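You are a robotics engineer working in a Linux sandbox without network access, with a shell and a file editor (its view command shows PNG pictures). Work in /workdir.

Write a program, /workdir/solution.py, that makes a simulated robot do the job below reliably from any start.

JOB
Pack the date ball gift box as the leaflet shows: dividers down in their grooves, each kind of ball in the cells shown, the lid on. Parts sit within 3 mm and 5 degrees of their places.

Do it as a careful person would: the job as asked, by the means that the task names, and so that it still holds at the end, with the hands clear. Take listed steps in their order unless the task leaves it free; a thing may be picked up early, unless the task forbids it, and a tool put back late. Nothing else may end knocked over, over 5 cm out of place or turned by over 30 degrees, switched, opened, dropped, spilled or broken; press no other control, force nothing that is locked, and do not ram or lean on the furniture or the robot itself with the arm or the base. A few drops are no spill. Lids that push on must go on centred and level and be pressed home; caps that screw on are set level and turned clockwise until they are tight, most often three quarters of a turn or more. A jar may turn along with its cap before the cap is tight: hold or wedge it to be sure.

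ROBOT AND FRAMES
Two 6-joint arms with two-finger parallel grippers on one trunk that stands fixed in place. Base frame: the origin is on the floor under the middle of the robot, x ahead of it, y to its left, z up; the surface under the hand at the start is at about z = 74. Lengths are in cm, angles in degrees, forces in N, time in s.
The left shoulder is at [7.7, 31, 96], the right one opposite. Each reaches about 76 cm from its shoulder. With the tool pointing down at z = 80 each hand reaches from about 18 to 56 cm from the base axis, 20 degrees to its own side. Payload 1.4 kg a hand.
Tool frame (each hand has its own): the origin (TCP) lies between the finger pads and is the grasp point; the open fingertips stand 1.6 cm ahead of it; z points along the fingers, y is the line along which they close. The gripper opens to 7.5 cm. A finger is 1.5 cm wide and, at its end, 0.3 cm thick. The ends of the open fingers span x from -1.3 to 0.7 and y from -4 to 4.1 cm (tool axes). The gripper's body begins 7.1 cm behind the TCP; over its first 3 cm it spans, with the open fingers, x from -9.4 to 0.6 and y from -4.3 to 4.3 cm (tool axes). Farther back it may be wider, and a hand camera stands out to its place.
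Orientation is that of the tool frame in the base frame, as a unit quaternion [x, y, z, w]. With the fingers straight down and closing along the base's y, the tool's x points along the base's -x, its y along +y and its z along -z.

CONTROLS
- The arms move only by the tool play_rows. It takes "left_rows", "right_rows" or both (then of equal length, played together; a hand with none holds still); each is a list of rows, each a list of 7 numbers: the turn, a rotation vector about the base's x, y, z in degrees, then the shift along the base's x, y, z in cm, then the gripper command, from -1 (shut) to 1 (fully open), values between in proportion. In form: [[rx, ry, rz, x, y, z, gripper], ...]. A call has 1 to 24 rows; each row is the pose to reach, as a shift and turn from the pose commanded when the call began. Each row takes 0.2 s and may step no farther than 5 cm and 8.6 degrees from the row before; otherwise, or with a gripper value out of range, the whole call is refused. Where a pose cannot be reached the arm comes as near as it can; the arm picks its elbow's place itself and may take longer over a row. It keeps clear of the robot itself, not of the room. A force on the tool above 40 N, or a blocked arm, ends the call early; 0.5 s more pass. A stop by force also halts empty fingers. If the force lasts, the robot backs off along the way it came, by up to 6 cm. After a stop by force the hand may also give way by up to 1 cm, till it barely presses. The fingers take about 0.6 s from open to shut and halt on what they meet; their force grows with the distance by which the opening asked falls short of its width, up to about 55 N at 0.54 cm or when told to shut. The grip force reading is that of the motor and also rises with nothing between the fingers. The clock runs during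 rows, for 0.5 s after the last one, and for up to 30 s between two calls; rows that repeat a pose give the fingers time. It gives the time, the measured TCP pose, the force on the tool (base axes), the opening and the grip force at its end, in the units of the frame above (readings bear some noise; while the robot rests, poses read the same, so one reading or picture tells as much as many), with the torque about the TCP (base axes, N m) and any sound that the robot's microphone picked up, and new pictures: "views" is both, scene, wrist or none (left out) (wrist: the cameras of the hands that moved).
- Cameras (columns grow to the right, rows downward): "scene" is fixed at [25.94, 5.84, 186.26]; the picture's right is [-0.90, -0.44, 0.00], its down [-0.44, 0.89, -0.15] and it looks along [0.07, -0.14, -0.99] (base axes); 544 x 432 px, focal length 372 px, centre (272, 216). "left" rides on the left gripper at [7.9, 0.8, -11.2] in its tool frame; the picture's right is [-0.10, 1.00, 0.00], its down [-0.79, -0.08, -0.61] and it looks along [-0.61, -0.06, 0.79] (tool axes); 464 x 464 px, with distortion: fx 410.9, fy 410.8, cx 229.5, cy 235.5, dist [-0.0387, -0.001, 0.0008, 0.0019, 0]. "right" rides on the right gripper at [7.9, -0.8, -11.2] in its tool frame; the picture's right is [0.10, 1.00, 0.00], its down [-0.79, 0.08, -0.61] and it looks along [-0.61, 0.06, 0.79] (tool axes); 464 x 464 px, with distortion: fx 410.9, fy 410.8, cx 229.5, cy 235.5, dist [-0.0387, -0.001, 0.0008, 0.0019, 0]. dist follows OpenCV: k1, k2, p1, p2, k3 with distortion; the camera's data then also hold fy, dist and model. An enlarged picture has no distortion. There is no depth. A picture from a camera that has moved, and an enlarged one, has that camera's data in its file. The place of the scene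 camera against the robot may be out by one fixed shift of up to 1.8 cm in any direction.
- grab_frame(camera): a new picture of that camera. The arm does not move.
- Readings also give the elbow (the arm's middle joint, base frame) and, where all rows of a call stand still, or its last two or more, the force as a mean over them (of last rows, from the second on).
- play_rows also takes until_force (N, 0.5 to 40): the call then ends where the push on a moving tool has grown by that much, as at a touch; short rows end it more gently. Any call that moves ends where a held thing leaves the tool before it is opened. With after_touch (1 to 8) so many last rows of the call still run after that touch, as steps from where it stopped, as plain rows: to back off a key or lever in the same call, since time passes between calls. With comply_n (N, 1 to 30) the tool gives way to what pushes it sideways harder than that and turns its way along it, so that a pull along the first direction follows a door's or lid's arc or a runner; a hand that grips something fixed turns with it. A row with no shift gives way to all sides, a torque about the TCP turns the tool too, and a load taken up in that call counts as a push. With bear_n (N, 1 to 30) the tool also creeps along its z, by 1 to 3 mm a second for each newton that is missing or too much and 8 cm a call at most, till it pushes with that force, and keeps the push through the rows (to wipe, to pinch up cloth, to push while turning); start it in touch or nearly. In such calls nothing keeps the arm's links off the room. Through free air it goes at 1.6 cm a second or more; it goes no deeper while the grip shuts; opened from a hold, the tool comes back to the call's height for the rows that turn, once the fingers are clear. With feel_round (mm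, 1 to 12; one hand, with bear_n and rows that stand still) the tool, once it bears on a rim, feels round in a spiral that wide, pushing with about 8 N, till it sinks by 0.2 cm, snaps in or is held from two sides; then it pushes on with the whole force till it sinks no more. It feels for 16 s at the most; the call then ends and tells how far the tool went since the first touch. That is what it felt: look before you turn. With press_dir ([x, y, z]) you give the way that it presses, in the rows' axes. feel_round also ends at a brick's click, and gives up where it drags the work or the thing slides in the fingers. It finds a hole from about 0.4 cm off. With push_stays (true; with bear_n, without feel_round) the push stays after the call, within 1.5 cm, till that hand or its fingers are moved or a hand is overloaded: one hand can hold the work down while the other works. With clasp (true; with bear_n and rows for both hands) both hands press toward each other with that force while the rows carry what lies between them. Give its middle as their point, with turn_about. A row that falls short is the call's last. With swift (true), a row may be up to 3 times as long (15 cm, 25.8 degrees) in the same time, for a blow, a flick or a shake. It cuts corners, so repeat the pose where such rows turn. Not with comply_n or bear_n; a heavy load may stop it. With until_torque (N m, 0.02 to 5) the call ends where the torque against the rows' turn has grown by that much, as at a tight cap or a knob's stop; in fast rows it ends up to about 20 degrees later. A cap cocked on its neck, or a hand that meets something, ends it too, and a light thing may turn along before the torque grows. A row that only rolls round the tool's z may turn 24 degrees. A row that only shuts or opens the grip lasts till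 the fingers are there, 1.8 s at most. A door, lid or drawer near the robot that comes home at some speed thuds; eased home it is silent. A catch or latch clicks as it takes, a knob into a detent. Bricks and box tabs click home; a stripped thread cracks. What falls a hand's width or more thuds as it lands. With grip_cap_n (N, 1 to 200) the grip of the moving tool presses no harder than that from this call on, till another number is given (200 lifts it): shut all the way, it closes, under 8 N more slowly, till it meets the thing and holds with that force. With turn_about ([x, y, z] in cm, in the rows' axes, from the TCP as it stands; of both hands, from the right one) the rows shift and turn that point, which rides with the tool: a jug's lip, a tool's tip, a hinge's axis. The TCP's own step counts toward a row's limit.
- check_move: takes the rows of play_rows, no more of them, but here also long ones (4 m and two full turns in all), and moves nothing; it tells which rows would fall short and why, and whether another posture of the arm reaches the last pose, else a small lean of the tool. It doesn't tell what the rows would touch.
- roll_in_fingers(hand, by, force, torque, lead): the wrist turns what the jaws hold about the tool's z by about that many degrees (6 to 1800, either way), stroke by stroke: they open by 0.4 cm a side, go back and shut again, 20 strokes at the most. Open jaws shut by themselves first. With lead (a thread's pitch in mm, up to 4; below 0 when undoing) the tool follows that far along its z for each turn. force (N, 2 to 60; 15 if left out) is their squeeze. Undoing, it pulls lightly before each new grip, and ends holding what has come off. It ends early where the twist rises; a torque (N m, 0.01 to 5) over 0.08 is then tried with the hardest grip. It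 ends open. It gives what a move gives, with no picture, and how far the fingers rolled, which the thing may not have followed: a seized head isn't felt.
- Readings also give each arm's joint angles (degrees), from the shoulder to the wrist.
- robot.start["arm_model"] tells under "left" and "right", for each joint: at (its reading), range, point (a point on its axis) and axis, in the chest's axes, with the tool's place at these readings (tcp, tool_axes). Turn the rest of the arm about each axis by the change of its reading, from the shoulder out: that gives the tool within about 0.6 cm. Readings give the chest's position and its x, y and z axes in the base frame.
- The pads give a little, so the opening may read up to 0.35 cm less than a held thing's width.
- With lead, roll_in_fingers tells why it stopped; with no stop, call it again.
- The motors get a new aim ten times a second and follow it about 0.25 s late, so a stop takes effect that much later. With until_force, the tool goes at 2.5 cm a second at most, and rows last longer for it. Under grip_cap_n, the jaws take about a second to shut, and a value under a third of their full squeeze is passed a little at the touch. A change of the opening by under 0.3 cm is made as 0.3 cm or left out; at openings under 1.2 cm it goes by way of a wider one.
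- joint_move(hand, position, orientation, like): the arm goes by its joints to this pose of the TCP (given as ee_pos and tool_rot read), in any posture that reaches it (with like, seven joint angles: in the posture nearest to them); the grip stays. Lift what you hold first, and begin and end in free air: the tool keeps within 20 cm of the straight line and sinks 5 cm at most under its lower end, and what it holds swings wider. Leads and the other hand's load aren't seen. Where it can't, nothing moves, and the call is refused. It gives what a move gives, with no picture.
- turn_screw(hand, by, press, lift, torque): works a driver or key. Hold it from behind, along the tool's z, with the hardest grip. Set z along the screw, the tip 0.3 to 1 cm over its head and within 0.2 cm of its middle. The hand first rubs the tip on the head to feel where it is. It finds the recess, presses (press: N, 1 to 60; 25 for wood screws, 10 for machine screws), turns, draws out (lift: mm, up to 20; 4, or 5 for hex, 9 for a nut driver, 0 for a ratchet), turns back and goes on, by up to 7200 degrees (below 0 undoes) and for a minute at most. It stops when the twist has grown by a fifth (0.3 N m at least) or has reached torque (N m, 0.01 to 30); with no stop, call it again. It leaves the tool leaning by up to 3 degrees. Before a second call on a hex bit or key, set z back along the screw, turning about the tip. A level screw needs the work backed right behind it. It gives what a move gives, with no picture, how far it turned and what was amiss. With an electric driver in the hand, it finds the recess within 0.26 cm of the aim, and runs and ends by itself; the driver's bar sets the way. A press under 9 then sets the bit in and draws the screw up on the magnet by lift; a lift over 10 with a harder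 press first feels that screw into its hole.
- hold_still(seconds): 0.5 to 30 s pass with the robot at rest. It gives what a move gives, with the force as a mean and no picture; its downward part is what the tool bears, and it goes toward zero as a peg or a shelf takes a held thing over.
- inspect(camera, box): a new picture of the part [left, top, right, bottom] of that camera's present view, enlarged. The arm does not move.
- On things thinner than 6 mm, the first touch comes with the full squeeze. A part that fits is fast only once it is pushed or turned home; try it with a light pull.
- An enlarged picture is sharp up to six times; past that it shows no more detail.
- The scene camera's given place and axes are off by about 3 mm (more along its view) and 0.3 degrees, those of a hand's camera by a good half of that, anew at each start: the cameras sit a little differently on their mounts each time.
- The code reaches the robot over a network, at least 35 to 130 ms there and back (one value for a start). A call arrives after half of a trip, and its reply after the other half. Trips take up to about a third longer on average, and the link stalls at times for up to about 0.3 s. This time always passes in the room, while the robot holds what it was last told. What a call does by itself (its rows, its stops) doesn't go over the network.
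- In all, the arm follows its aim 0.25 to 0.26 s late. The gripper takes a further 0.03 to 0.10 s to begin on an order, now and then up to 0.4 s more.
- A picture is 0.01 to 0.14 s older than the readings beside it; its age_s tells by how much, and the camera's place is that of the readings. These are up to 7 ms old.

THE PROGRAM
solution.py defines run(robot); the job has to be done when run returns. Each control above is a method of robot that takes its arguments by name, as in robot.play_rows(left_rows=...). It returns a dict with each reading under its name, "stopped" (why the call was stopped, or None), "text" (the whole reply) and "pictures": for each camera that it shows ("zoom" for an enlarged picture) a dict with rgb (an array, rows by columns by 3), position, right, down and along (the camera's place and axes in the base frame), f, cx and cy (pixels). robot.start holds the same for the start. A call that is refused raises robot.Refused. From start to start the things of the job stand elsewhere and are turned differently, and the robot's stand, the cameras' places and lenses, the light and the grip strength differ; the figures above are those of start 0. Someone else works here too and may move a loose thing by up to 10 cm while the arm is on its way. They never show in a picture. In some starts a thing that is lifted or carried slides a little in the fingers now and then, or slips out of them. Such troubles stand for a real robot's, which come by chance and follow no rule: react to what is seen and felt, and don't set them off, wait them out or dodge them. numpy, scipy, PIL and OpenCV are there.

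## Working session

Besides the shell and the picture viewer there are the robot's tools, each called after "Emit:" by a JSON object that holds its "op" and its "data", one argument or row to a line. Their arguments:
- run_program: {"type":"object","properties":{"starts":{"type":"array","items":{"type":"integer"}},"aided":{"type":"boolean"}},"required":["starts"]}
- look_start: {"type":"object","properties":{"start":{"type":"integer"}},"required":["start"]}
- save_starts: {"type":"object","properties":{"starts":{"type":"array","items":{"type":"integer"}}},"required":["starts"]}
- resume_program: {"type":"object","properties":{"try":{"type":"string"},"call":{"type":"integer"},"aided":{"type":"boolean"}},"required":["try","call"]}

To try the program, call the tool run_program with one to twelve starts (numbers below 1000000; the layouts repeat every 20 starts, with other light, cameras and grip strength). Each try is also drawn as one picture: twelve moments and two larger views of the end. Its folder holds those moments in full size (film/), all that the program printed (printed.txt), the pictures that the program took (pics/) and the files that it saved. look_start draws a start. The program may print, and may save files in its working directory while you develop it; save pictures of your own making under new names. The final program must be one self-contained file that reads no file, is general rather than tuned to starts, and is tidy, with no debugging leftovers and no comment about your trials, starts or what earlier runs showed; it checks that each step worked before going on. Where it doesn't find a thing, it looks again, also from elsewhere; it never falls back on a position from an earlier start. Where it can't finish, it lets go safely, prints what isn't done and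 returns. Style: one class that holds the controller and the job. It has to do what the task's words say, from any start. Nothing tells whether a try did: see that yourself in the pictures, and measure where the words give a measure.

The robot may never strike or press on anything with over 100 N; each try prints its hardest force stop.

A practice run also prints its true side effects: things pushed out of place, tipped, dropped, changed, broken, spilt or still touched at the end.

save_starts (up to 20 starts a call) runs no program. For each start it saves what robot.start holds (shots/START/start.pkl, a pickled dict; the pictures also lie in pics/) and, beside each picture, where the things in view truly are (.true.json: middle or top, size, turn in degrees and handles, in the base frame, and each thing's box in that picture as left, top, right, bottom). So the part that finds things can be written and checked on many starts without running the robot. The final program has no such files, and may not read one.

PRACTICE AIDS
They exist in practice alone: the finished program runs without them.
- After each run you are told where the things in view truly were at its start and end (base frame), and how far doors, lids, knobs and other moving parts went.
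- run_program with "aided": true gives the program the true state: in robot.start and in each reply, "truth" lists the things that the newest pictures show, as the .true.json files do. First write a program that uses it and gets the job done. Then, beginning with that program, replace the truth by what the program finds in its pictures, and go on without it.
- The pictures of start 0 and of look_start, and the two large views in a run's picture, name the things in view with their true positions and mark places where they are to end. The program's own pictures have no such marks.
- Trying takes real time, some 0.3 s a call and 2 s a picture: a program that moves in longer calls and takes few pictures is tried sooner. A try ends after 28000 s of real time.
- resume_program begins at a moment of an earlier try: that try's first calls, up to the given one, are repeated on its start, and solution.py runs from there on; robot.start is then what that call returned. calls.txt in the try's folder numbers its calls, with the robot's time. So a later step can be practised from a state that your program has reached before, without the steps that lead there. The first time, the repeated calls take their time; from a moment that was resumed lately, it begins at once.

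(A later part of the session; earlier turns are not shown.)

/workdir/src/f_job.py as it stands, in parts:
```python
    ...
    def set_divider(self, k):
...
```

```bash
cd /workdir && cat src/f_job.py devtail.py build.py lib.py mont.py
```

```text
    # ------------------------------------------------------------ setting a part into or onto the box

    def other(self, arm):
        return self.left if arm is self.right else self.right

    def offset(self, part, place):
        """How far the key points of a part are from where this place on the box has them, in the place's axes."""
        return apply(inv(self.box.local @ place) @ pose_of(part), part.shape.ends) - part.shape.ends

    def watch(self, arm, part, coarse=False):
        """Both cameras look at the box and at the part that the hand holds over it."""
        views = [self.snap(arm), self.zoom(self.other(arm), apply(pose_of(part), part.shape.ends), 3.5)]
        reaches = (1.6, 1.0, 0.5, 0.25, 0.15) if coarse else (0.6, 0.3, 0.15)
        return self.settle(views, self.with_load(self.box) + [part], reaches) and part.share > 0.35

    def landing(self, arm, part, entry):
        """The shoulder turn that lowers a held part to the height of entry, and its offsets from entry there."""
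        before = self.offset(part, entry)
        hand = arm.hand.local
        arm.hand.local = moved(hand, forward(arm, arm.q)[1][:, SHOULDER])
        rate = self.offset(part, entry) - before
        arm.hand.local = hand
        angle = -before[:, 2].mean() / rate[:, 2].mean()
        return angle, before + angle * rate

    def enter(self, arm, part, entry, tolerance, depth):
        """Line a part up just over its entry and lower it by the shoulder alone, till all its ends are in."""
        shoulder, points = np.eye(6)[SHOULDER], apply(part.local, part.shape.ends)
        for _ in range(8):
            for patience in range(8):
                angle, error = self.landing(arm, part, entry)
                print("align", round(angle, 2), error.ravel())
                if 0.15 < angle < 1.1 and (np.abs(error) < np.array(tolerance) * (1 + 0.12 * patience)).all():
                    break
                J = forward(arm, arm.q)[1]
                self.nudge(arm, moved(self.box.local @ entry @ inv(part.local), J[:, SHOULDER] * 0.45 / J[5, SHOULDER]), points)
                if not self.watch(arm, part):
                    return False
            per_cm = -1 / forward(arm, arm.q)[1][5, SHOULDER]
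            self.shift_joints(arm, shoulder * (self.landing(arm, part, entry)[0] + depth * per_cm), False)
            if not self.watch(arm, part):
                return False
            print("landed", self.offset(part, entry).ravel())
            if self.offset(part, entry)[:, 2].max() < -0.12:
                return True
            self.shift_joints(arm, -shoulder * 0.5 * per_cm, False)
            if not self.watch(arm, part):
                return False
        return False

    # ------------------------------------------------------------ dividers

    def fetch_divider(self, divider, grasp):
        arm = self.right
        arm.opening = 2.2
        for height in (3.5, 0):
            self.move(arm, [raised(pose_of(divider) @ grasp, height)])
            if not self.settle([self.snap(arm)], self.with_load(self.rack), least=0.4):
                return False
        self.grip(arm, 0)
        attach(divider, arm.hand, PINCHED_SLACK)
        held = inv(divider.local)
        divider.local = inv(tool_frame(held[:3, 3] * [1, 0, 1], 0, np.degrees(np.arctan2(held[0, 2], -held[2, 2]))))
        self.move(arm, [raised(arm.hand.local, 4)])
        return True

    def insert_divider(self, divider, place):
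        arm = self.right
        if not self.enter(arm, divider, raised(place, CARD_HEIGHT - 0.05), (0.05, 0.08, 0.15), 0.45):
            return False
        for force in (6, 10, 14, 18, 22, 26, 30):
            self.bear(arm, force, pose_of(divider)[:3, 3])
            self.watch(arm, divider)
            print("press", force, self.offset(divider, place).ravel(), self.robot.last["right_mean force"], gap(np.eye(4), divider.local))
            if self.offset(divider, place)[:, 2].max() < 0.08:
                break
        return True

    def set_divider(self, k):
        arm, divider = self.right, self.dividers[k]
        place = frame((0, PITCH * (k - 3), FLOOR)) if k else frame((0, 0, FLOOR), 90)

        def grasp(tilt):
            return tip_frame((-PITCH / 2, 0, CARD_HEIGHT - 1.15), 0, tilt)

        tilt = self.least_tilt(arm, lambda t: [raised(self.box.local @ place @ grasp(t), h) for h in (0, 7)])
        self.find(arm, self.rack, (0, -2.5 * RACK_PITCH, 2))
        over = raised(self.box.local @ place @ grasp(tilt), 3)
        target = apply(self.box.local @ place, (0 if k else 4, 0, 3))
        yaw = yaw_of(self.box.local)
        angles = [(yaw + a, e, d) for a in ((-70, -55, -40) if k else (-25, -40, -10)) for e, d in ((35, 36), (42, 38))]
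        self.travel(self.left, self.outlook(self.left, target, angles, over), "watch")
        if "watch" not in self.left.biases and not self.recognise(self.left, self.box):
            print("left lost")
        if not self.fetch_divider(divider, grasp(tilt)):
            raise RuntimeError("fetch failed")
        self.travel(arm, raised(self.box.local @ place, CARD_HEIGHT + 2.5) @ inv(divider.local), "box", 87)
        if not self.recognise(self.left, self.box):
            print("left lost")
        for attempt in range(3):
            if self.watch(arm, divider, True) and self.insert_divider(divider, place):
                break
            print("again")
            self.move(arm, [raised(arm.hand.local, 2.5)])
        else:
            raise RuntimeError("insert failed")
        self.relax(arm)
        self.grip(arm, 1.4)
        attach(divider, self.box, LOOSE_SLACK)
        self.move(arm, [raised(arm.hand.local, 5)])
        self.settle([self.snap(arm), self.snap(self.left)], self.with_load(self.box), (0.6, 0.3, 0.15))
        print("left at", self.offset(divider, place).ravel())
        divider.slack = SEATED_SLACK

    def pack(self):
        self.overview([self.lid, self.rack, self.box])
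        self.find(self.right, self.box)
        for k in range(3):
            self.set_divider(k)


def run(robot):
    Packer(robot).pack()


# ---- development harness
import pickle, time, copy, os
np.set_printoptions(precision=2, suppress=True, linewidth=170)
_N = [0]
_P = [None]
def draw(view, parts, k=1):
    im = cv2.resize(view.rgb.astype(np.uint8), None, fx=k, fy=k, interpolation=cv2.INTER_CUBIC)
    e = edges(aimed(view), parts)
    for p, h, t in zip(e.pixel, e.half, e.tone):
        a, b = ((p - 0.5 * h + .5) * k - .5) * 16, ((p + 0.5 * h + .5) * k - .5) * 16
        cv2.line(im, tuple(a.astype(int)), tuple(b.astype(int)), [(0, 255, 0), (0, 0, 255), (0, 255, 255)][t], 1, cv2.LINE_AA, 4)
    return im
_fit = fit
def fit(views, parts, reaches, *a, **k):
    n = _N[0] = _N[0] + 1
    keep = [v.rgb for v in views]
    for v in views: v.rgb = v.rgb.astype(np.uint8)
    pickle.dump((views, parts, reaches, a, k), open(f'fit{n:03d}.pkl', 'wb'))
    for v, r in zip(views, keep): v.rgb = r
    before = [v.eye.local for v in views]; t = time.process_time()
    out = _fit(views, parts, reaches, *a, **k)
    print(f' fit{n:03d} c{_P[0].robot.n} {time.process_time()-t:.1f}s', ' '.join(f'{p.name[:5]}:{p.found}/{p.share:.2f}' for p in parts),
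          *[f'{v.eye.name[0]}{gap(b, v.eye.local)}' for b, v in zip(before, views)])
    cv2.imwrite(f'fit{n:03d}.jpg', np.hstack([draw(v, parts) for v in views if v.rgb.shape[0] == 464])[..., ::-1])
    return out
class Spy:
    def __init__(s, robot): s.r, s.start, s.Refused, s.n, s.log = robot, robot.start, robot.Refused, 0, []
    def __getattr__(s, name):
        def call(**kw):
            r = getattr(s.r, name)(**kw); s.n += 1
            if r.get('stopped') or 'out of reach' in r['text']: print(' !!', s.n, name, r['stopped'], [l for l in r['text'].split('\n') if 'reach' in l or 'stop' in l])
            s.log.append((name, kw, {k: v for k, v in r.items() if k != 'pictures'}))
            if 'left_ee_pos' in r: s.last = r
            return r
        return call
_drive = Packer.drive
def drive(self, arm, path, free):
    q0 = arm.q; ok = _drive(self, arm, path, free)
    if VERBOSE: print(f'  {arm.name[0]} c{self.robot.n} dq{path[-1]-q0} err{arm.q-path[-1]} xyz{(arm.read-forward(arm,path[-1])[0])[:3,3]}', 'F', np.array(self.robot.last[arm.name+'_ft_force']))
    return ok
Packer.drive = drive
VERBOSE = True
def checkpoint(P):
    r, P.robot = P.robot, None
    pickle.dump((vars(P), _N[0]), open(f'state{r.n:03d}.pkl', 'wb')); P.robot = r
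    print('== checkpoint', r.n)
def wrapped(name):
    f = getattr(Packer, name)
    def g(self, *a, **k):
        checkpoint(self); print('==', name, *[x for x in a if isinstance(x, (int, str, tuple))])
        return f(self, *a, **k)
    setattr(Packer, name, g)
for _n in CHECKS:
    if hasattr(Packer, _n): wrapped(_n)
def run(robot):
    import sys
    out, sys.stdout = sys.stdout, open('dev.txt', 'w', buffering=1)
    spy = Spy(robot)
    try:
        if RESUME:
            P = _P[0] = Packer.__new__(Packer); state, _N[0] = pickle.load(open(RESUME, 'rb')); vars(P).update(state); P.robot = spy
            spy.n = int(RESUME[-7:-4])
        else:
            P = _P[0] = Packer(spy)
        exec(SCRIPT) if SCRIPT else P.pack()
    finally:
        pickle.dump(spy.log, open('log.pkl', 'wb'))
        sys.stdout = out
        print('cpu', round(time.process_time()), 'calls', spy.n)
"""python3 build.py [final] [resume=path] [script=code]"""
import sys,glob
src=''.join(open(f).read() for f in sorted(glob.glob('/workdir/src/*.py')))
o=dict(a.split('=',1) if '=' in a else (a,True) for a in sys.argv[1:])
if 'final' not in o:
    src+=f"\nRESUME={o.get('resume')!r}\nSCRIPT={o.get('script')!r}\nCHECKS=['set_divider','place_ball','close_lid','read_key','survey']\n"+open('/workdir/devtail.py').read()
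    if 'quiet' in o: src+="\nVERBOSE=False\n"
open('/workdir/solution.py','w').write(src)
compile(src,'solution.py','exec'); print(len(src.split('\n')),'lines')
import sys,time,pickle,json,glob,copy
for f in sorted(glob.glob('/workdir/src/[a-d]*.py')): exec(open(f).read())
np.set_printoptions(precision=2,suppress=True,linewidth=170)
def draw(view, parts, k=1):
    im = cv2.resize(view.rgb.astype(np.uint8), None, fx=k, fy=k, interpolation=cv2.INTER_CUBIC)
    e = edges(aimed(view), parts)
    for p, h, t in zip(e.pixel, e.half, e.tone):
        a, b = ((p - 0.5 * h + .5) * k - .5) * 16, ((p + 0.5 * h + .5) * k - .5) * 16
        cv2.line(im, tuple(a.astype(int)), tuple(b.astype(int)), [(0, 255, 0), (0, 0, 255), (0, 255, 255)][t], 1, cv2.LINE_AA, 4)
    return im
def loadfit(run,n):
    views,parts,reaches,a,k=pickle.load(open(glob.glob(f'/workdir/runs/{run:03d}_*/fit{n:03d}.pkl')[0],'rb'))
    for v in views: v.rgb=v.rgb.astype(np.float32)
    return views,parts,reaches
def save(ims,cols=3,out='/workdir/v/m.png',scale=1):
    h=max(i.shape[0] for i in ims);w=max(i.shape[1] for i in ims);rows=-(-len(ims)//cols)
    W=np.zeros((h*rows,w*cols,3),np.uint8)
    for k,i in enumerate(ims): W[h*(k//cols):h*(k//cols)+i.shape[0],w*(k%cols):w*(k%cols)+i.shape[1]]=np.clip(i,0,255) if i.ndim==3 else i[...,None]
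    if scale!=1: W=cv2.resize(W,None,fx=scale,fy=scale,interpolation=cv2.INTER_AREA)
    cv2.imwrite(out,W[...,::-1])
import sys
from PIL import Image, ImageDraw
def mont(out,files,cols=3,size=None):
    ims=[Image.open(f).convert('RGB') for f in files]
    if size: ims=[im.resize((size,int(size*im.size[1]/im.size[0])),Image.LANCZOS) for im in ims]
    w=max(i.size[0] for i in ims);h=max(i.size[1] for i in ims)
    rows=(len(ims)+cols-1)//cols
    W=Image.new('RGB',(w*cols,h*rows))
    for k,im in enumerate(ims):
        ImageDraw.Draw(im).text((3,3),'/'.join(files[k].split('/')[-3::2]),fill=(255,255,0))
        W.paste(im,(w*(k%cols),h*(k//cols)))
    W.save(out); print([i.size for i in ims])
if __name__=='__main__':
    mont(sys.argv[1],sys.argv[4:],int(sys.argv[2]),int(sys.argv[3]))
```

```bash
cd /workdir && sed -i 's/range(3):\n            self.set_divider/XX/' src/f_job.py && python3 - <<'E'
import re
s=open('/workdir/src/f_job.py').read()
s=s.replace("for k in range(3):\n            self.set_divider(k)","for k in range(6):\n            self.set_divider(k)").replace("max() < 0.08:","max() < 0.14:")
open('/workdir/src/f_job.py','w').write(s)
E
python3 build.py; ls start0/pics
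```

```text
1002 lines
000_left.json
000_left.png
000_right.json
000_right.png
000_scene.json
000_scene.png
```

View /workdir/start0/pics/000_scene.png

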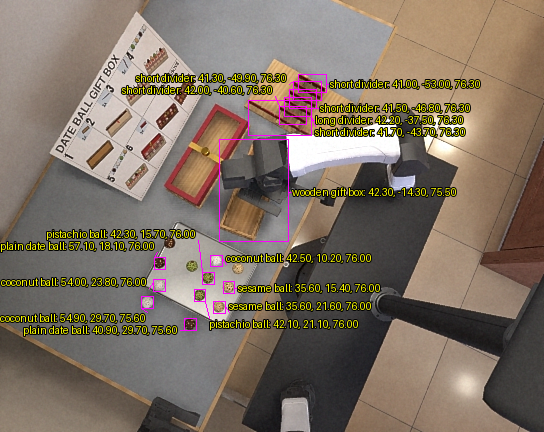

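Emit:
{"op": "run_program", "data": {
  "starts": [0,6,11],
  "aided": true
}}

```text
start 0: the program crashed; ended at 78 s after 51 calls; force stops 0; side effects: none; picture: runs/015_start0/film.png
truly, at the start (base frame, cm): wooden gift box middle [42.3, -14.3, 75.5], turned -84.0 degrees; long divider middle [42.2, -37.5, 76.3], turned -4.0 degrees; short divider middle [42.0, -40.6, 76.3], turned -4.0 degrees; short divider middle [41.7, -43.7, 76.3], turned -4.0 degrees; short divider middle [41.5, -46.8, 76.3], turned -4.0 degrees; short divider middle [41.3, -49.9, 76.3], turned -4.0 degrees; short divider middle [41.0, -53.0, 76.3], turned -4.0 degrees; coconut ball middle [54.0, 23.8, 76.0], turned -134.0 degrees; plain date ball middle [57.1, 18.1, 76.0], turned 174.0 degrees; sesame ball middle [35.6, 21.6, 76.0], turned -72.0 degrees; pistachio ball middle [42.1, 21.1, 76.0], turned -6.0 degrees; coconut ball middle [54.9, 29.7, 75.6], turned 33.0 degrees; plain date ball middle [40.9, 29.7, 75.6], turned 136.0 degrees; sesame ball middle [35.6, 15.4, 76.0], turned 110.0 degrees; pistachio ball middle [42.3, 15.7, 76.0], turned -67.0 degrees; coconut ball middle [42.5, 10.2, 76.0], turned -76.0 degrees
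truly, at the end (base frame, cm): wooden gift box middle [41.9, -14.4, 75.5], turned -84.0 degrees; long divider middle [41.9, -14.4, 75.9], turned 96.0 degrees; short divider middle [42.0, -40.6, 76.3], turned -4.0 degrees; short divider middle [41.7, -43.7, 76.3], turned -4.0 degrees; short divider middle [41.5, -46.8, 76.3], turned -4.0 degrees; short divider middle [41.3, -49.9, 76.3], turned -4.0 degrees; short divider middle [41.0, -53.0, 76.3], turned -4.0 degrees; coconut ball middle [54.0, 23.8, 76.0], turned -134.0 degrees; plain date ball middle [57.1, 18.1, 76.0], turned 174.0 degrees; sesame ball middle [35.6, 21.6, 76.0], turned -72.0 degrees; pistachio ball middle [42.1, 21.1, 76.0], turned -6.0 degrees; coconut ball middle [54.9, 29.7, 75.6], turned 33.0 degrees; plain date ball middle [40.9, 29.7, 75.6], turned 136.0 degrees; sesame ball middle [35.6, 15.4, 76.0], turned 110.0 degrees; pistachio ball middle [42.3, 15.7, 76.0], turned -67.0 degrees; coconut ball middle [42.5, 10.2, 76.0], turned -76.0 degrees
cpu 6 calls 51
Traceback (most recent call last):
  File "solution.py", line 997, in run
    exec(SCRIPT) if SCRIPT else P.pack()
                                ~~~~~~^^
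  File "solution.py", line 922, in pack
    self.set_divider(k)
    ~~~~~~~~~~~~~~~~^^^
  File "solution.py", line 983, in g
    return f(self, *a, **k)
  File "solution.py", line 899, in set_divider
    raise RuntimeError("fetch failed")
RuntimeError: fetch failed

start 6: the program crashed; ended at 545 s after 474 calls; force stops 0; side effects: gift short0 is still touched; picture: runs/015_start6/film.png
truly, at the start (base frame, cm): wooden gift box middle [40.5, 5.2, 75.5], turned -96.0 degrees; long divider middle [40.5, -17.0, 76.3], turned 1.0 degrees; short divider middle [40.6, -20.1, 76.3], turned 1.0 degrees; short divider middle [40.6, -23.2, 76.3], turned 1.0 degrees; short divider middle [40.7, -26.3, 76.3], turned 1.0 degrees; short divider middle [40.8, -29.4, 76.3], turned 1.0 degrees; short divider middle [40.8, -32.5, 76.3], turned 1.0 degrees; coconut ball middle [43.2, 41.3, 76.0], turned 96.0 degrees; plain date ball middle [52.0, 48.8, 75.6], turned -106.0 degrees; sesame ball middle [34.3, 42.1, 76.0], turned -69.0 degrees; coconut ball middle [43.4, 35.6, 76.0], turned -127.0 degrees; plain date ball middle [51.1, 36.0, 76.0], turned 83.0 degrees; sesame ball middle [30.6, 35.4, 76.0], turned 110.0 degrees; pistachio ball middle [37.6, 33.7, 76.0], turned 79.0 degrees; coconut ball middle [43.3, 29.4, 76.0], turned -8.0 degrees; plain date ball middle [49.5, 42.9, 76.0], turned -91.0 degrees
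truly, at the end (base frame, cm): wooden gift box middle [40.4, 5.0, 75.5], turned -96.0 degrees; long divider middle [40.3, 4.9, 75.9], turned 84.0 degrees; short divider middle [39.5, -4.0, 80.6], turned -7.0 degrees; short divider middle [40.6, -23.1, 76.3], turned 1.0 degrees; short divider middle [40.7, -26.2, 76.3], turned 1.0 degrees; short divider middle [40.7, -29.3, 76.3], turned 1.0 degrees; short divider middle [40.8, -32.4, 76.3], turned 1.0 degrees; coconut ball middle [43.2, 41.3, 76.0], turned 96.0 degrees; plain date ball middle [52.0, 48.8, 75.6], turned -106.0 degrees; sesame ball middle [34.3, 42.1, 76.0], turned -69.0 degrees; coconut ball middle [43.4, 35.6, 76.0], turned -127.0 degrees; sesame ball middle [30.6, 35.4, 76.0], turned 110.0 degrees; pistachio ball middle [37.6, 33.7, 76.0], turned 79.0 degrees; coconut ball middle [43.3, 29.4, 76.0], turned -8.0 degrees; plain date ball middle [49.5, 42.9, 76.0], turned -91.0 degrees; sesame ball middle [30.6, 29.3, 76.0], turned 91.0 degrees
cpu 23 calls 474
Traceback (most recent call last):
  File "solution.py", line 997, in run
    exec(SCRIPT) if SCRIPT else P.pack()
                                ~~~~~~^^
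  File "solution.py", line 922, in pack
    self.set_divider(k)
    ~~~~~~~~~~~~~~~~^^^
  File "solution.py", line 983, in g
    return f(self, *a, **k)
  File "solution.py", line 909, in set_divider
    raise RuntimeError("insert failed")
RuntimeError: insert failed

start 11: the program crashed; ended at 63 s after 43 calls; force stops 1, the hardest at 40 N; side effects: gift long is still touched; picture: runs/015_start11/film.png
truly, at the start (base frame, cm): wooden gift box middle [34.4, -5.8, 75.5], turned -92.0 degrees; long divider middle [40.5, -27.3, 76.3], turned -9.0 degrees; short divider middle [40.0, -30.3, 76.3], turned -9.0 degrees; short divider middle [39.5, -33.4, 76.3], turned -9.0 degrees; short divider middle [39.0, -36.4, 76.3], turned -9.0 degrees; short divider middle [38.5, -39.5, 76.3], turned -9.0 degrees; short divider middle [38.0, -42.6, 76.3], turned -9.0 degrees; coconut ball middle [53.6, 36.8, 75.6], turned -179.0 degrees; plain date ball middle [36.6, 25.1, 76.0], turned -99.0 degrees; pistachio ball middle [32.1, 32.3, 76.0], turned 40.0 degrees; coconut ball middle [37.9, 30.8, 76.0], turned -89.0 degrees; plain date ball middle [43.9, 25.2, 76.0], turned 88.0 degrees; sesame ball middle [25.1, 30.8, 76.0], turned 134.0 degrees; pistachio ball middle [31.1, 25.3, 76.0], turned 81.0 degrees; coconut ball middle [40.0, 39.7, 75.6], turned -29.0 degrees; plain date ball middle [44.3, 19.2, 76.0], turned -83.0 degrees
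truly, at the end (base frame, cm): wooden gift box middle [34.2, -6.0, 75.5], turned -92.0 degrees; long divider middle [34.2, -6.1, 75.9], turned 88.0 degrees; short divider middle [40.0, -30.2, 76.3], turned -9.0 degrees; short divider middle [39.5, -33.3, 76.3], turned -9.0 degrees; short divider middle [39.0, -36.4, 76.3], turned -9.0 degrees; short divider middle [38.5, -39.4, 76.3], turned -9.0 degrees; short divider middle [38.0, -42.5, 76.3], turned -10.0 degrees; plain date ball middle [36.6, 25.1, 76.0], turned -99.0 degrees; pistachio ball middle [32.1, 32.3, 76.0], turned 40.0 degrees; coconut ball middle [37.9, 30.8, 76.0], turned -89.0 degrees; sesame ball middle [25.1, 30.8, 76.0], turned 134.0 degrees; pistachio ball middle [31.1, 25.3, 76.0], turned 81.0 degrees; coconut ball middle [40.0, 39.7, 75.6], turned -29.0 degrees; plain date ball middle [44.3, 19.2, 76.0], turned -83.0 degrees; sesame ball middle [25.6, 19.3, 76.0], turned 91.0 degrees; pistachio ball middle [34.0, 19.7, 76.0], turned -27.0 degrees
cpu 7 calls 43
Traceback (most recent call last):
  File "solution.py", line 997, in run
    exec(SCRIPT) if SCRIPT else P.pack()
                                ~~~~~~^^
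  File "solution.py", line 922, in pack
    self.set_divider(k)
    ~~~~~~~~~~~~~~~~^^^
  File "solution.py", line 983, in g
    return f(self, *a, **k)
  File "solution.py", line 904, in set_divider
    if self.watch(arm, divider, True) and self.insert_divider(divider, place):
                                          ~~~~~~~~~~~~~~~~~~~^^^^^^^^^^^^^^^^
  File "solution.py", line 877, in insert_divider
    print("press", force, self.offset(divider, place).ravel(), self.robot.last["right_mean force"], gap(np.eye(4), divider.local))
                                                               ~~~~~~~~~~~~~~~^^^^^^^^^^^^^^^^^^^^
KeyError: 'right_mean force'
```

```bash
cd /workdir && tail -12 runs/015_start0/dev.txt | cut -c1-220; echo; grep -n -v '^  [rl] c' runs/015_start6/dev.txt | sed -n 1,90p | cut -c1-200; echo; tail -22 runs/015_start11/dev.txt | cut -c1-220
```

```text
== checkpoint 44
== set_divider 1
  r c45 dq[-54.54 -25.01   1.75  13.44  -4.46  44.07] err[-0.13  0.17  0.26 -0.17 -0.05 -0.35] xyz[-0.07 -0.05 -0.2 ] F [-3.2  1.5 -2.3]
 fit027 c46 0.1s rack:74/0.70 short:22/0.48 short:23/0.77 short:37/0.82 short:23/0.70 short:23/0.77 r[ 1.22  0.21 -0.02  0.02 -0.35 -0.1 ]
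 fit028 c46 0.1s rack:59/0.56 short:14/0.38 short:16/0.55 short:34/0.87 short:23/0.68 short:16/0.53 r[ 1.47  0.45 -0.2   0.52 -0.35 -0.14]
 fit029 c46 0.0s rack:56/0.53 short:12/0.36 short:12/0.41 short:34/0.97 short:20/0.57 short:13/0.45 r[ 1.52  0.11 -0.32  0.89 -0.3  -0.18]
 fit030 c46 0.0s rack:75/0.71 short:22/0.48 short:23/0.77 short:37/0.82 short:23/0.70 short:23/0.74 r[-0.21  0.06 -0.04  0.    0.08  0.04]
  l c47 dq[-16.45  16.38 -21.75  -0.52 -33.34 -54.68] err[-0.04 -0.04 -0.37  0.23 -0.07  0.49] xyz[ 0.03 -0.06  0.22] F [-2.9  2.7 -1.2]
  r c48 dq[ 13.36  22.45   4.11 -19.51   5.44  15.06] err[ 0.04 -0.23  0.17  0.05 -0.34 -0.16] xyz[-0.04  0.13  0.08] F [-3.   0.6  0.8]
 fit031 c49 0.0s rack:21/0.48 short:47/0.94 short:15/0.56 short:20/0.59 short:11/0.35 short:0/0.00 r[-0.47 -0.14 -0.03 -0.12  0.1   0.12]
  r c50 dq[-0.56  5.03  1.12 -5.72 -0.64 -0.41] err[ 0.09 -0.25  0.17 -0.08 -0.15  0.09] xyz[0.02 0.1  0.09] F [-0.1 -0.5  2. ]
 fit032 c51 0.0s rack:13/0.38 short:31/1.00 short:13/0.68 short:17/0.59 short:1/0.12 short:0/0.00 r[-0.22 -0.28  0.16  0.06  0.16 -0.02]

4: fit001 c6 0.0s box:29/0.07 r[ 0.73  0.52 -0.7   0.1   0.26  0.18]
5: fit002 c6 0.0s box:106/0.27 r[ 2.06  1.28 -4.8  -0.55  0.57 -0.45]
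6: fit003 c6 0.0s box:27/0.06 r[ 0.29  0.82  0.08  0.2  -0.05 -0.27]
7: fit004 c6 0.0s box:245/0.93 r[-0.82  1.61 -2.04  0.08  0.11 -0.11]
8: fit005 c6 0.0s box:161/0.42 r[-1.21  1.73  1.01  1.28 -0.04  0.01]
9: fit006 c6 0.0s box:185/0.51 r[-0.43  1.64 -1.65  0.56  0.73 -0.1 ]
10: fit007 c6 0.0s box:245/0.94 r[-0.03  0.08 -0.02  0.01  0.01  0.04]
11:== checkpoint 6
12:== set_divider 0
14: fit008 c8 0.1s rack:87/0.73 long :53/0.62 short:23/0.72 short:25/0.78 short:39/0.78 short:27/0.90 short:27/0.79 r[ 0.13 -0.6  -1.03  0.11 -0.08 -0.09]
15: fit009 c8 0.1s rack:56/0.46 long :39/0.48 short:17/0.59 short:20/0.62 short:36/0.72 short:17/0.57 short:20/0.67 r[ 0.64 -4.21 -2.   -0.29 -0.05 -0.77]
16: fit010 c8 0.1s rack:88/0.73 long :54/0.63 short:23/0.72 short:25/0.78 short:39/0.78 short:27/0.90 short:28/0.82 r[ 0.12 -0.57  0.94 -1.35 -0.33 -0.08]
17: fit011 c8 0.0s rack:87/0.74 long :55/0.64 short:25/0.76 short:23/0.72 short:39/0.78 short:26/0.87 short:25/0.76 r[-0.11 -0.04 -0.02  0.01  0.06 -0.03]
19: fit012 c10 0.0s box:354/0.86 l[ 0.97 -3.03  1.75 -1.83 -0.09  0.57]
20: fit013 c10 0.0s box:353/0.86 l[ 1.   -3.02  3.47 -2.69  0.75  0.56]
21: fit014 c10 0.0s box:354/0.86 l[ 0.91 -3.05 -0.26 -1.45 -1.44  0.57]
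22: fit015 c10 0.0s box:355/0.87 l[ 0.09 -0.02  0.07 -0.04 -0.03  0.04]
24: fit016 c12 0.1s rack:29/0.78 long :41/0.93 short:11/0.39 short:22/0.63 short:28/0.72 short:0/0.00 short:0/0.00 r[-0.16  0.01 -0.46  0.29 -0.23  0.18]
26: fit017 c14 0.1s rack:15/0.54 long :30/0.88 short:9/0.53 short:20/0.71 short:5/0.38 short:0/0.00 short:0/0.00 r[-0.02 -0.17 -0.03  0.05  0.   -0.01]
29: fit018 c18 0.1s box:230/0.58 l[ 0.01 -0.01 -0.04 -0.07 -0.06 -0.01]
30: fit019 c18 0.1s box:208/0.52 l[-1.56  0.67 -1.2   0.2  -0.19  0.09]
31: fit020 c18 0.1s box:229/0.60 l[ 0.08 -0.03  0.41  0.38  0.98  0.02]
32: fit021 c18 0.0s box:230/0.58 l[-0.06  0.02 -0.04  0.03  0.02 -0.03]
33: fit022 c20 0.1s box:347/0.82 long :138/0.95 r[-0.32 -0.35 -0.11  0.6  -0.38 -0.18] l[ 0.01  0.06 -0.03 -0.11  0.08  0.03]
34:align 2.16 [-0.91  0.05  0.51 -0.92  0.1  -0.51]
36: fit023 c23 0.1s box:333/0.79 long :128/0.88 r[ 0.13 -0.12  0.06  0.02 -0.01  0.  ] l[-0.03 -0.04 -0.03  0.    0.01 -0.03]
37:align 0.77 [-0.04 -0.1   0.03 -0.04 -0.13 -0.03]
39: fit024 c26 0.1s box:342/0.79 long :128/0.88 r[-0.04  0.03  0.03  0.    0.03  0.01] l[ 0.01 -0.01 -0.01 -0.01 -0.    0.  ]
40:align 0.69 [ 0.02  0.05  0.01  0.02  0.02 -0.01]
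42: fit025 c29 0.1s box:384/0.83 long :125/0.86 r[ 0.2  -0.02 -0.03 -0.01  0.05  0.  ] l[ 0.02  0.01  0.02 -0.01 -0.02  0.02]
43:landed [-0.    0.08 -0.1  -0.    0.05 -0.13]
45: fit026 c32 0.1s box:375/0.82 long :126/0.86 r[-0.15  0.22  0.11 -0.07  0.   -0.07] l[ 0.    0.01 -0.02  0.02 -0.01 -0.  ]
46:align 0.0 [-0.07  0.11  0.05 -0.07  0.06 -0.05]
48: fit027 c35 0.1s box:339/0.79 long :135/0.90 r[-0.   -0.09  0.01  0.03  0.01  0.05] l[ 0.   -0.03  0.01 -0.01 -0.01 -0.01]
49:align 0.43 [ 0.28 -0.18 -0.09  0.28 -0.19  0.09]
51: fit028 c38 0.1s box:350/0.80 long :132/0.89 r[ 0.18 -0.16 -0.05  0.05  0.04 -0.02] l[ 0.01  0.01 -0.01 -0.02 -0.01  0.01]
52:align 0.53 [-0.09  0.1   0.1  -0.09  0.1  -0.1 ]
54: fit029 c41 0.1s box:338/0.80 long :134/0.89 r[-0.13  0.08  0.04 -0.07 -0.03  0.02] l[-0.01 -0.01 -0.    0.02  0.01 -0.  ]
55:align 0.85 [-0.09  0.11  0.14 -0.09  0.12 -0.14]
57: fit030 c44 0.1s box:340/0.79 long :135/0.91 r[ 0.06 -0.06 -0.05  0.03 -0.    0.  ] l[ 0.   -0.01 -0.03  0.02 -0.01 -0.05]
58:align 0.52 [ 0.14 -0.06  0.04  0.14 -0.05 -0.04]
60: fit031 c47 0.1s box:347/0.80 long :131/0.88 r[-0.03  0.05  0.03 -0.    0.06 -0.04] l[ 0.02  0.01  0.02 -0.01 -0.02  0.  ]
61:align 0.56 [-0.05  0.07  0.15 -0.06  0.08 -0.15]
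63: fit032 c50 0.1s box:377/0.81 long :127/0.86 r[ 0.11  0.05 -0.07  0.04 -0.04  0.03] l[-0.02 -0.   -0.05  0.01  0.02  0.  ]
64:landed [-0.02  0.05 -0.02 -0.02  0.   -0.35]
66: fit033 c53 0.1s box:361/0.79 long :126/0.86 r[ 0.02  0.05 -0.03  0.06 -0.03 -0.03] l[-0.01 -0.    0.    0.    0.01 -0.  ]
67:align -0.17 [ 0.13 -0.1   0.08  0.13 -0.12 -0.08]
69: fit034 c56 0.1s box:382/0.81 long :125/0.86 r[-0.1  -0.03 -0.03 -0.03 -0.   -0.01] l[0.01 0.02 0.01 0.02 0.02 0.01]
70:align -0.35 [ 0.03  0.01  0.12  0.03 -0.05 -0.12]
72: fit035 c59 0.1s box:351/0.80 long :127/0.85 r[ 0.01  0.05 -0.04 -0.01 -0.05  0.01] l[ 0.   -0.02 -0.   -0.01  0.01 -0.01]
73:align 0.37 [ 0.02 -0.    0.15  0.02 -0.02 -0.15]
75: fit036 c62 0.1s box:383/0.83 long :128/0.88 r[ 0.15 -0.    0.08  0.05  0.09  0.04] l[ 0.01  0.02 -0.01 -0.   -0.02  0.01]
76:landed [ 0.04 -0.01 -0.03  0.04 -0.07 -0.39]
78: fit037 c65 0.1s box:361/0.81 long :130/0.87 r[-0.11  0.    0.01 -0.07 -0.04 -0.03] l[-0.02 -0.03 -0.01  0.01  0.01 -0.01]
79:align 0.2 [ 0.08 -0.01  0.14  0.07 -0.04 -0.14]
81: fit038 c68 0.1s box:345/0.81 long :132/0.89 r[-0.05 -0.01 -0.02 -0.01 -0.   -0.01] l[ 0.02  0.02  0.01 -0.   -0.    0.01]
82:align 0.72 [ 0.08 -0.02  0.16  0.08 -0.07 -0.16]
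84: fit039 c71 0.1s box:369/0.81 long :133/0.90 r[-0.02 -0.09 -0.06 -0.01 -0.01 -0.02] l[-0.03 -0.    0.01 -0.01  0.    0.03]
85:align 0.43 [-0.2   0.16  0.3  -0.21  0.23 -0.3 ]
87: fit040 c74 0.1s box:331/0.79 long :134/0.91 r[ 0.07 -0.29  0.18 -0.05  0.12  0.06] l[ 0.    0.02 -0.01  0.02 -0.02 -0.01]
88:align 0.85 [ 0.29 -0.05  0.04  0.29  0.01 -0.04]
90: fit041 c77 0.1s box:349/0.80 long :132/0.90 r[ 0.06  0.25  0.02 -0.    0.05 -0.07] l[ 0.01 -0.02 -0.01 -0.01 -0.01  0.01]
91:align 0.56 [ 0.08  0.05  0.09  0.08 -0.04 -0.09]
93: fit042 c80 0.1s box:339/0.79 long :132/0.89 r[-0.01 -0.1  -0.02 -0.04 -0.    0.04] l[-0.01 -0.   -0.01  0.01 -0.   -0.01]
94:align 0.82 [ 0.15  0.03  0.06  0.15  0.07 -0.06]
96: fit043 c83 0.0s box:346/0.79 long :132/0.89 r[-0.03 -0.02  0.03  0.   -0.03  0.04] l[ 0.01 -0.01  0.01  0.   -0.    0.01]
97:align 0.62 [-0.14  0.06  0.15 -0.14 -0.03 -0.15]
99: fit044 c86 0.1s box:292/0.80 long :137/0.92 r[-0.18  0.15 -0.08  0.07 -0.08 -0.05] l[0.01 0.09 0.01 0.01 0.01 0.01]
100:align 1.19 [ 0.28 -0.31 -0.01  0.28 -0.25  0.01]
102: fit045 c89 0.1s box:345/0.79 long :133/0.89 r[ 0.08 -0.11 -0.01  0.04 -0.03 -0.  ] l[-0.03 -0.08 -0.02 -0.03  0.01 -0.02]
104: fit046 c92 0.1s box:369/0.80 long :129/0.86 r[ 0.13  0.05 -0.09  0.    0.02  0.05] l[ 0.01  0.03 -0.   -0.   -0.    0.02]
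105:landed [-0.09 -0.    0.09 -0.09  0.02 -0.19]
107: fit047 c95 0.1s box:373/0.81 long :131/0.88 r[ 0.05  0.06 -0.01  0.01  0.01 -0.04] l[-0.01 -0.04  0.   -0.01 -0.01 -0.01]
108:align -0.04 [-0.06 -0.03  0.12 -0.06 -0.01 -0.12]
110: fit048 c98 0.1s box:370/0.81 long :122/0.81 r[-0.16  0.09  0.03 -0.01 -0.04 -0.02] l[ 0.01  0.01  0.   -0.    0.01  0.  ]
111:align -0.01 [-0.09 -0.01  0.12 -0.09  0.02 -0.12]
113: fit049 c101 0.1s box:341/0.80 long :137/0.91 r[-0.04 -0.12  0.03  0.01 -0.03  0.04] l[ 0.    0.    0.02  0.   -0.   -0.  ]
114:align 0.78 [ 0.07 -0.09  0.1   0.07 -0.04 -0.1 ]
116: fit050 c104 0.1s box:312/0.79 long :133/0.90 r[ 0.02 -0.01  0.06 -0.03  0.07 -0.  ] l[-0.01  0.01 -0.03  0.02 -0.01  0.  ]
117:align 0.91 [ 0.12 -0.17  0.08  0.12 -0.05 -0.08]
119: fit051 c107 0.1s box:332/0.78 long :133/0.89 r[ 0.13 -0.04 -0.    0.03 -0.02  0.02] l[ 0.01 -0.01  0.01 -0.01  0.    0.  ]
120:align 0.77 [ 0.01  0.02  0.15  0.   -0.02 -0.15]
122: fit052 c110 0.1s box:357/0.80 long :134/0.90 r[-0.04  0.14 -0.08  0.02  0.01  0.01] l[-0.02 -0.01 -0.01 -0.   -0.01 -0.01]
123:landed [ 0.25 -0.15  0.12  0.25 -0.22  0.07]
125: fit053 c113 0.1s box:357/0.80 long :134/0.89 r[-0.07  0.02  0.05 -0.02  0.01 -0.05] l[-0.01 -0.01 -0.    0.    0.   -0.  ]
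126:align 0.11 [ 0.21 -0.11  0.04  0.21 -0.19 -0.04]
128: fit054 c116 0.1s box:389/0.82 long :128/0.88 r[ 0.17 -0.01 -0.09  0.03  0.04 -0.03] l[ 0.02  0.02 -0.01  0.01  0.    0.02]
129:align -0.59 [ 0.08 -0.08 -0.01  0.09 -0.12  0.01]
131: fit055 c119 0.1s box:373/0.81 long :132/0.88 r[ 0.02  0.02  0.04  0.01  0.01 -0.04] l[ 0.01  0.01 -0.01 -0.02 -0.   -0.  ]
132:align -0.05 [-0.05  0.04  0.06 -0.05 -0.02 -0.06]

left lost
 fit023 c19 0.1s box:297/0.59 long :54/0.45 r[ 0.05 -0.23 -0.05  0.51  0.43  0.07] l[ 3.52  0.34 -2.1   0.55 -1.16 -1.09]
align 4.51 [-0.83  0.65  0.9  -0.85  0.4  -0.9 ]
  r c20 dq[-1.04  3.58  0.   -1.94 -2.9  -1.54] err[ 0.05  0.02  0.04 -0.12  0.5  -0.09] xyz[ 0.1  -0.08 -0.01] F [-1.  -1.7  0.4]
 fit024 c22 0.1s box:268/0.63 long :78/0.55 r[ 0.07 -0.07 -0.3  -0.07  0.32 -0.01] l[ 2.51  0.22  1.59  0.03 -1.2   0.19]
align 0.55 [ 0.11  0.03 -0.19  0.11  0.12  0.19]
  r c23 dq[ 0.34 -0.21  0.    0.    1.09  0.6 ] err[ 0.06  0.22 -0.27  0.19 -0.12 -0.06] xyz[-0.02  0.08 -0.04] F [-0.3 -1.2  1.1]
 fit025 c25 0.1s box:263/0.63 long :84/0.62 r[ 0.2   0.16 -0.24  0.09 -0.03 -0.04] l[ 0.21  0.04  0.15 -0.03 -0.06  0.04]
align 0.65 [ 0.01 -0.02 -0.09  0.01 -0.09  0.09]
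  r c26 dq[0.   1.41 0.   0.   0.   0.  ] err[-0.06 -0.16 -0.21  0.01 -0.06 -0.03] xyz[0.15 0.1  0.15] F [-0.7 -0.5  0.8]
 fit026 c28 0.1s box:282/0.63 long :83/0.61 r[-0.13  0.    0.1  -0.    0.03  0.03] l[-0.03 -0.03 -0.    0.02 -0.01 -0.03]
landed [-0.09  0.04 -0.36 -0.09 -0.01 -0.33]
 fit027 c31 0.1s box:293/0.62 long :85/0.62 r[ 0.   -0.2   0.    0.    0.03 -0.  ] l[ 0.04  0.01  0.03  0.04 -0.03 -0.01]
press 6 [-0.08  0.05  1.33 -0.08 -0.02  1.38] [0.87, 0.64, 1.81] [ -0.62 179.56   0.87  -2.5    0.11   2.68]
 fit028 c34 0.1s box:309/0.63 long :93/0.65 r[ 0.09 -0.02  0.01  0.09  0.14  0.03] l[ 0.04 -0.04 -0.05  0.1   0.07 -0.  ]
press 10 [-0.09  0.06  0.44 -0.09 -0.04  0.38] [-0.38, 0.81, 3.4] [ -0.72 179.69   0.92  -2.5    0.11   2.7 ]
 fit029 c37 0.1s box:311/0.64 long :91/0.65 r[-0.08 -0.05 -0.03 -0.01 -0.04  0.12] l[-0.05  0.   -0.04  0.01  0.04 -0.01]
press 14 [-0.09  0.07  0.39 -0.09 -0.05  0.26] [0.68, 1.12, 10.93] [ -0.75 179.73   0.97  -2.5    0.1    2.71]
 fit030 c40 0.1s box:309/0.63 long :91/0.64 r[-0.05  0.02 -0.03  0.04  0.    0.05] l[ 0.04 -0.    0.02 -0.01 -0.01  0.01]
press 18 [-0.09  0.07  0.33 -0.09 -0.05  0.21] [-1.53, -0.5, 14.39] [ -0.76 179.67   0.98  -2.5    0.1    2.71]
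 !! 41 play_rows stopped in row 5 (right hand): the force on the tool passed its limit at 40 N (the readings are from after the stop); the commanded pose is now the measured one ['stops so far: 1, the hardest at 40 N', '
 fit031 c43 0.1s box:318/0.65 long :89/0.65 r[ 0.07 -0.01 -0.   -0.02 -0.   -0.22] l[ 0.03 -0.06 -0.01 -0.01 -0.01 -0.02]
```

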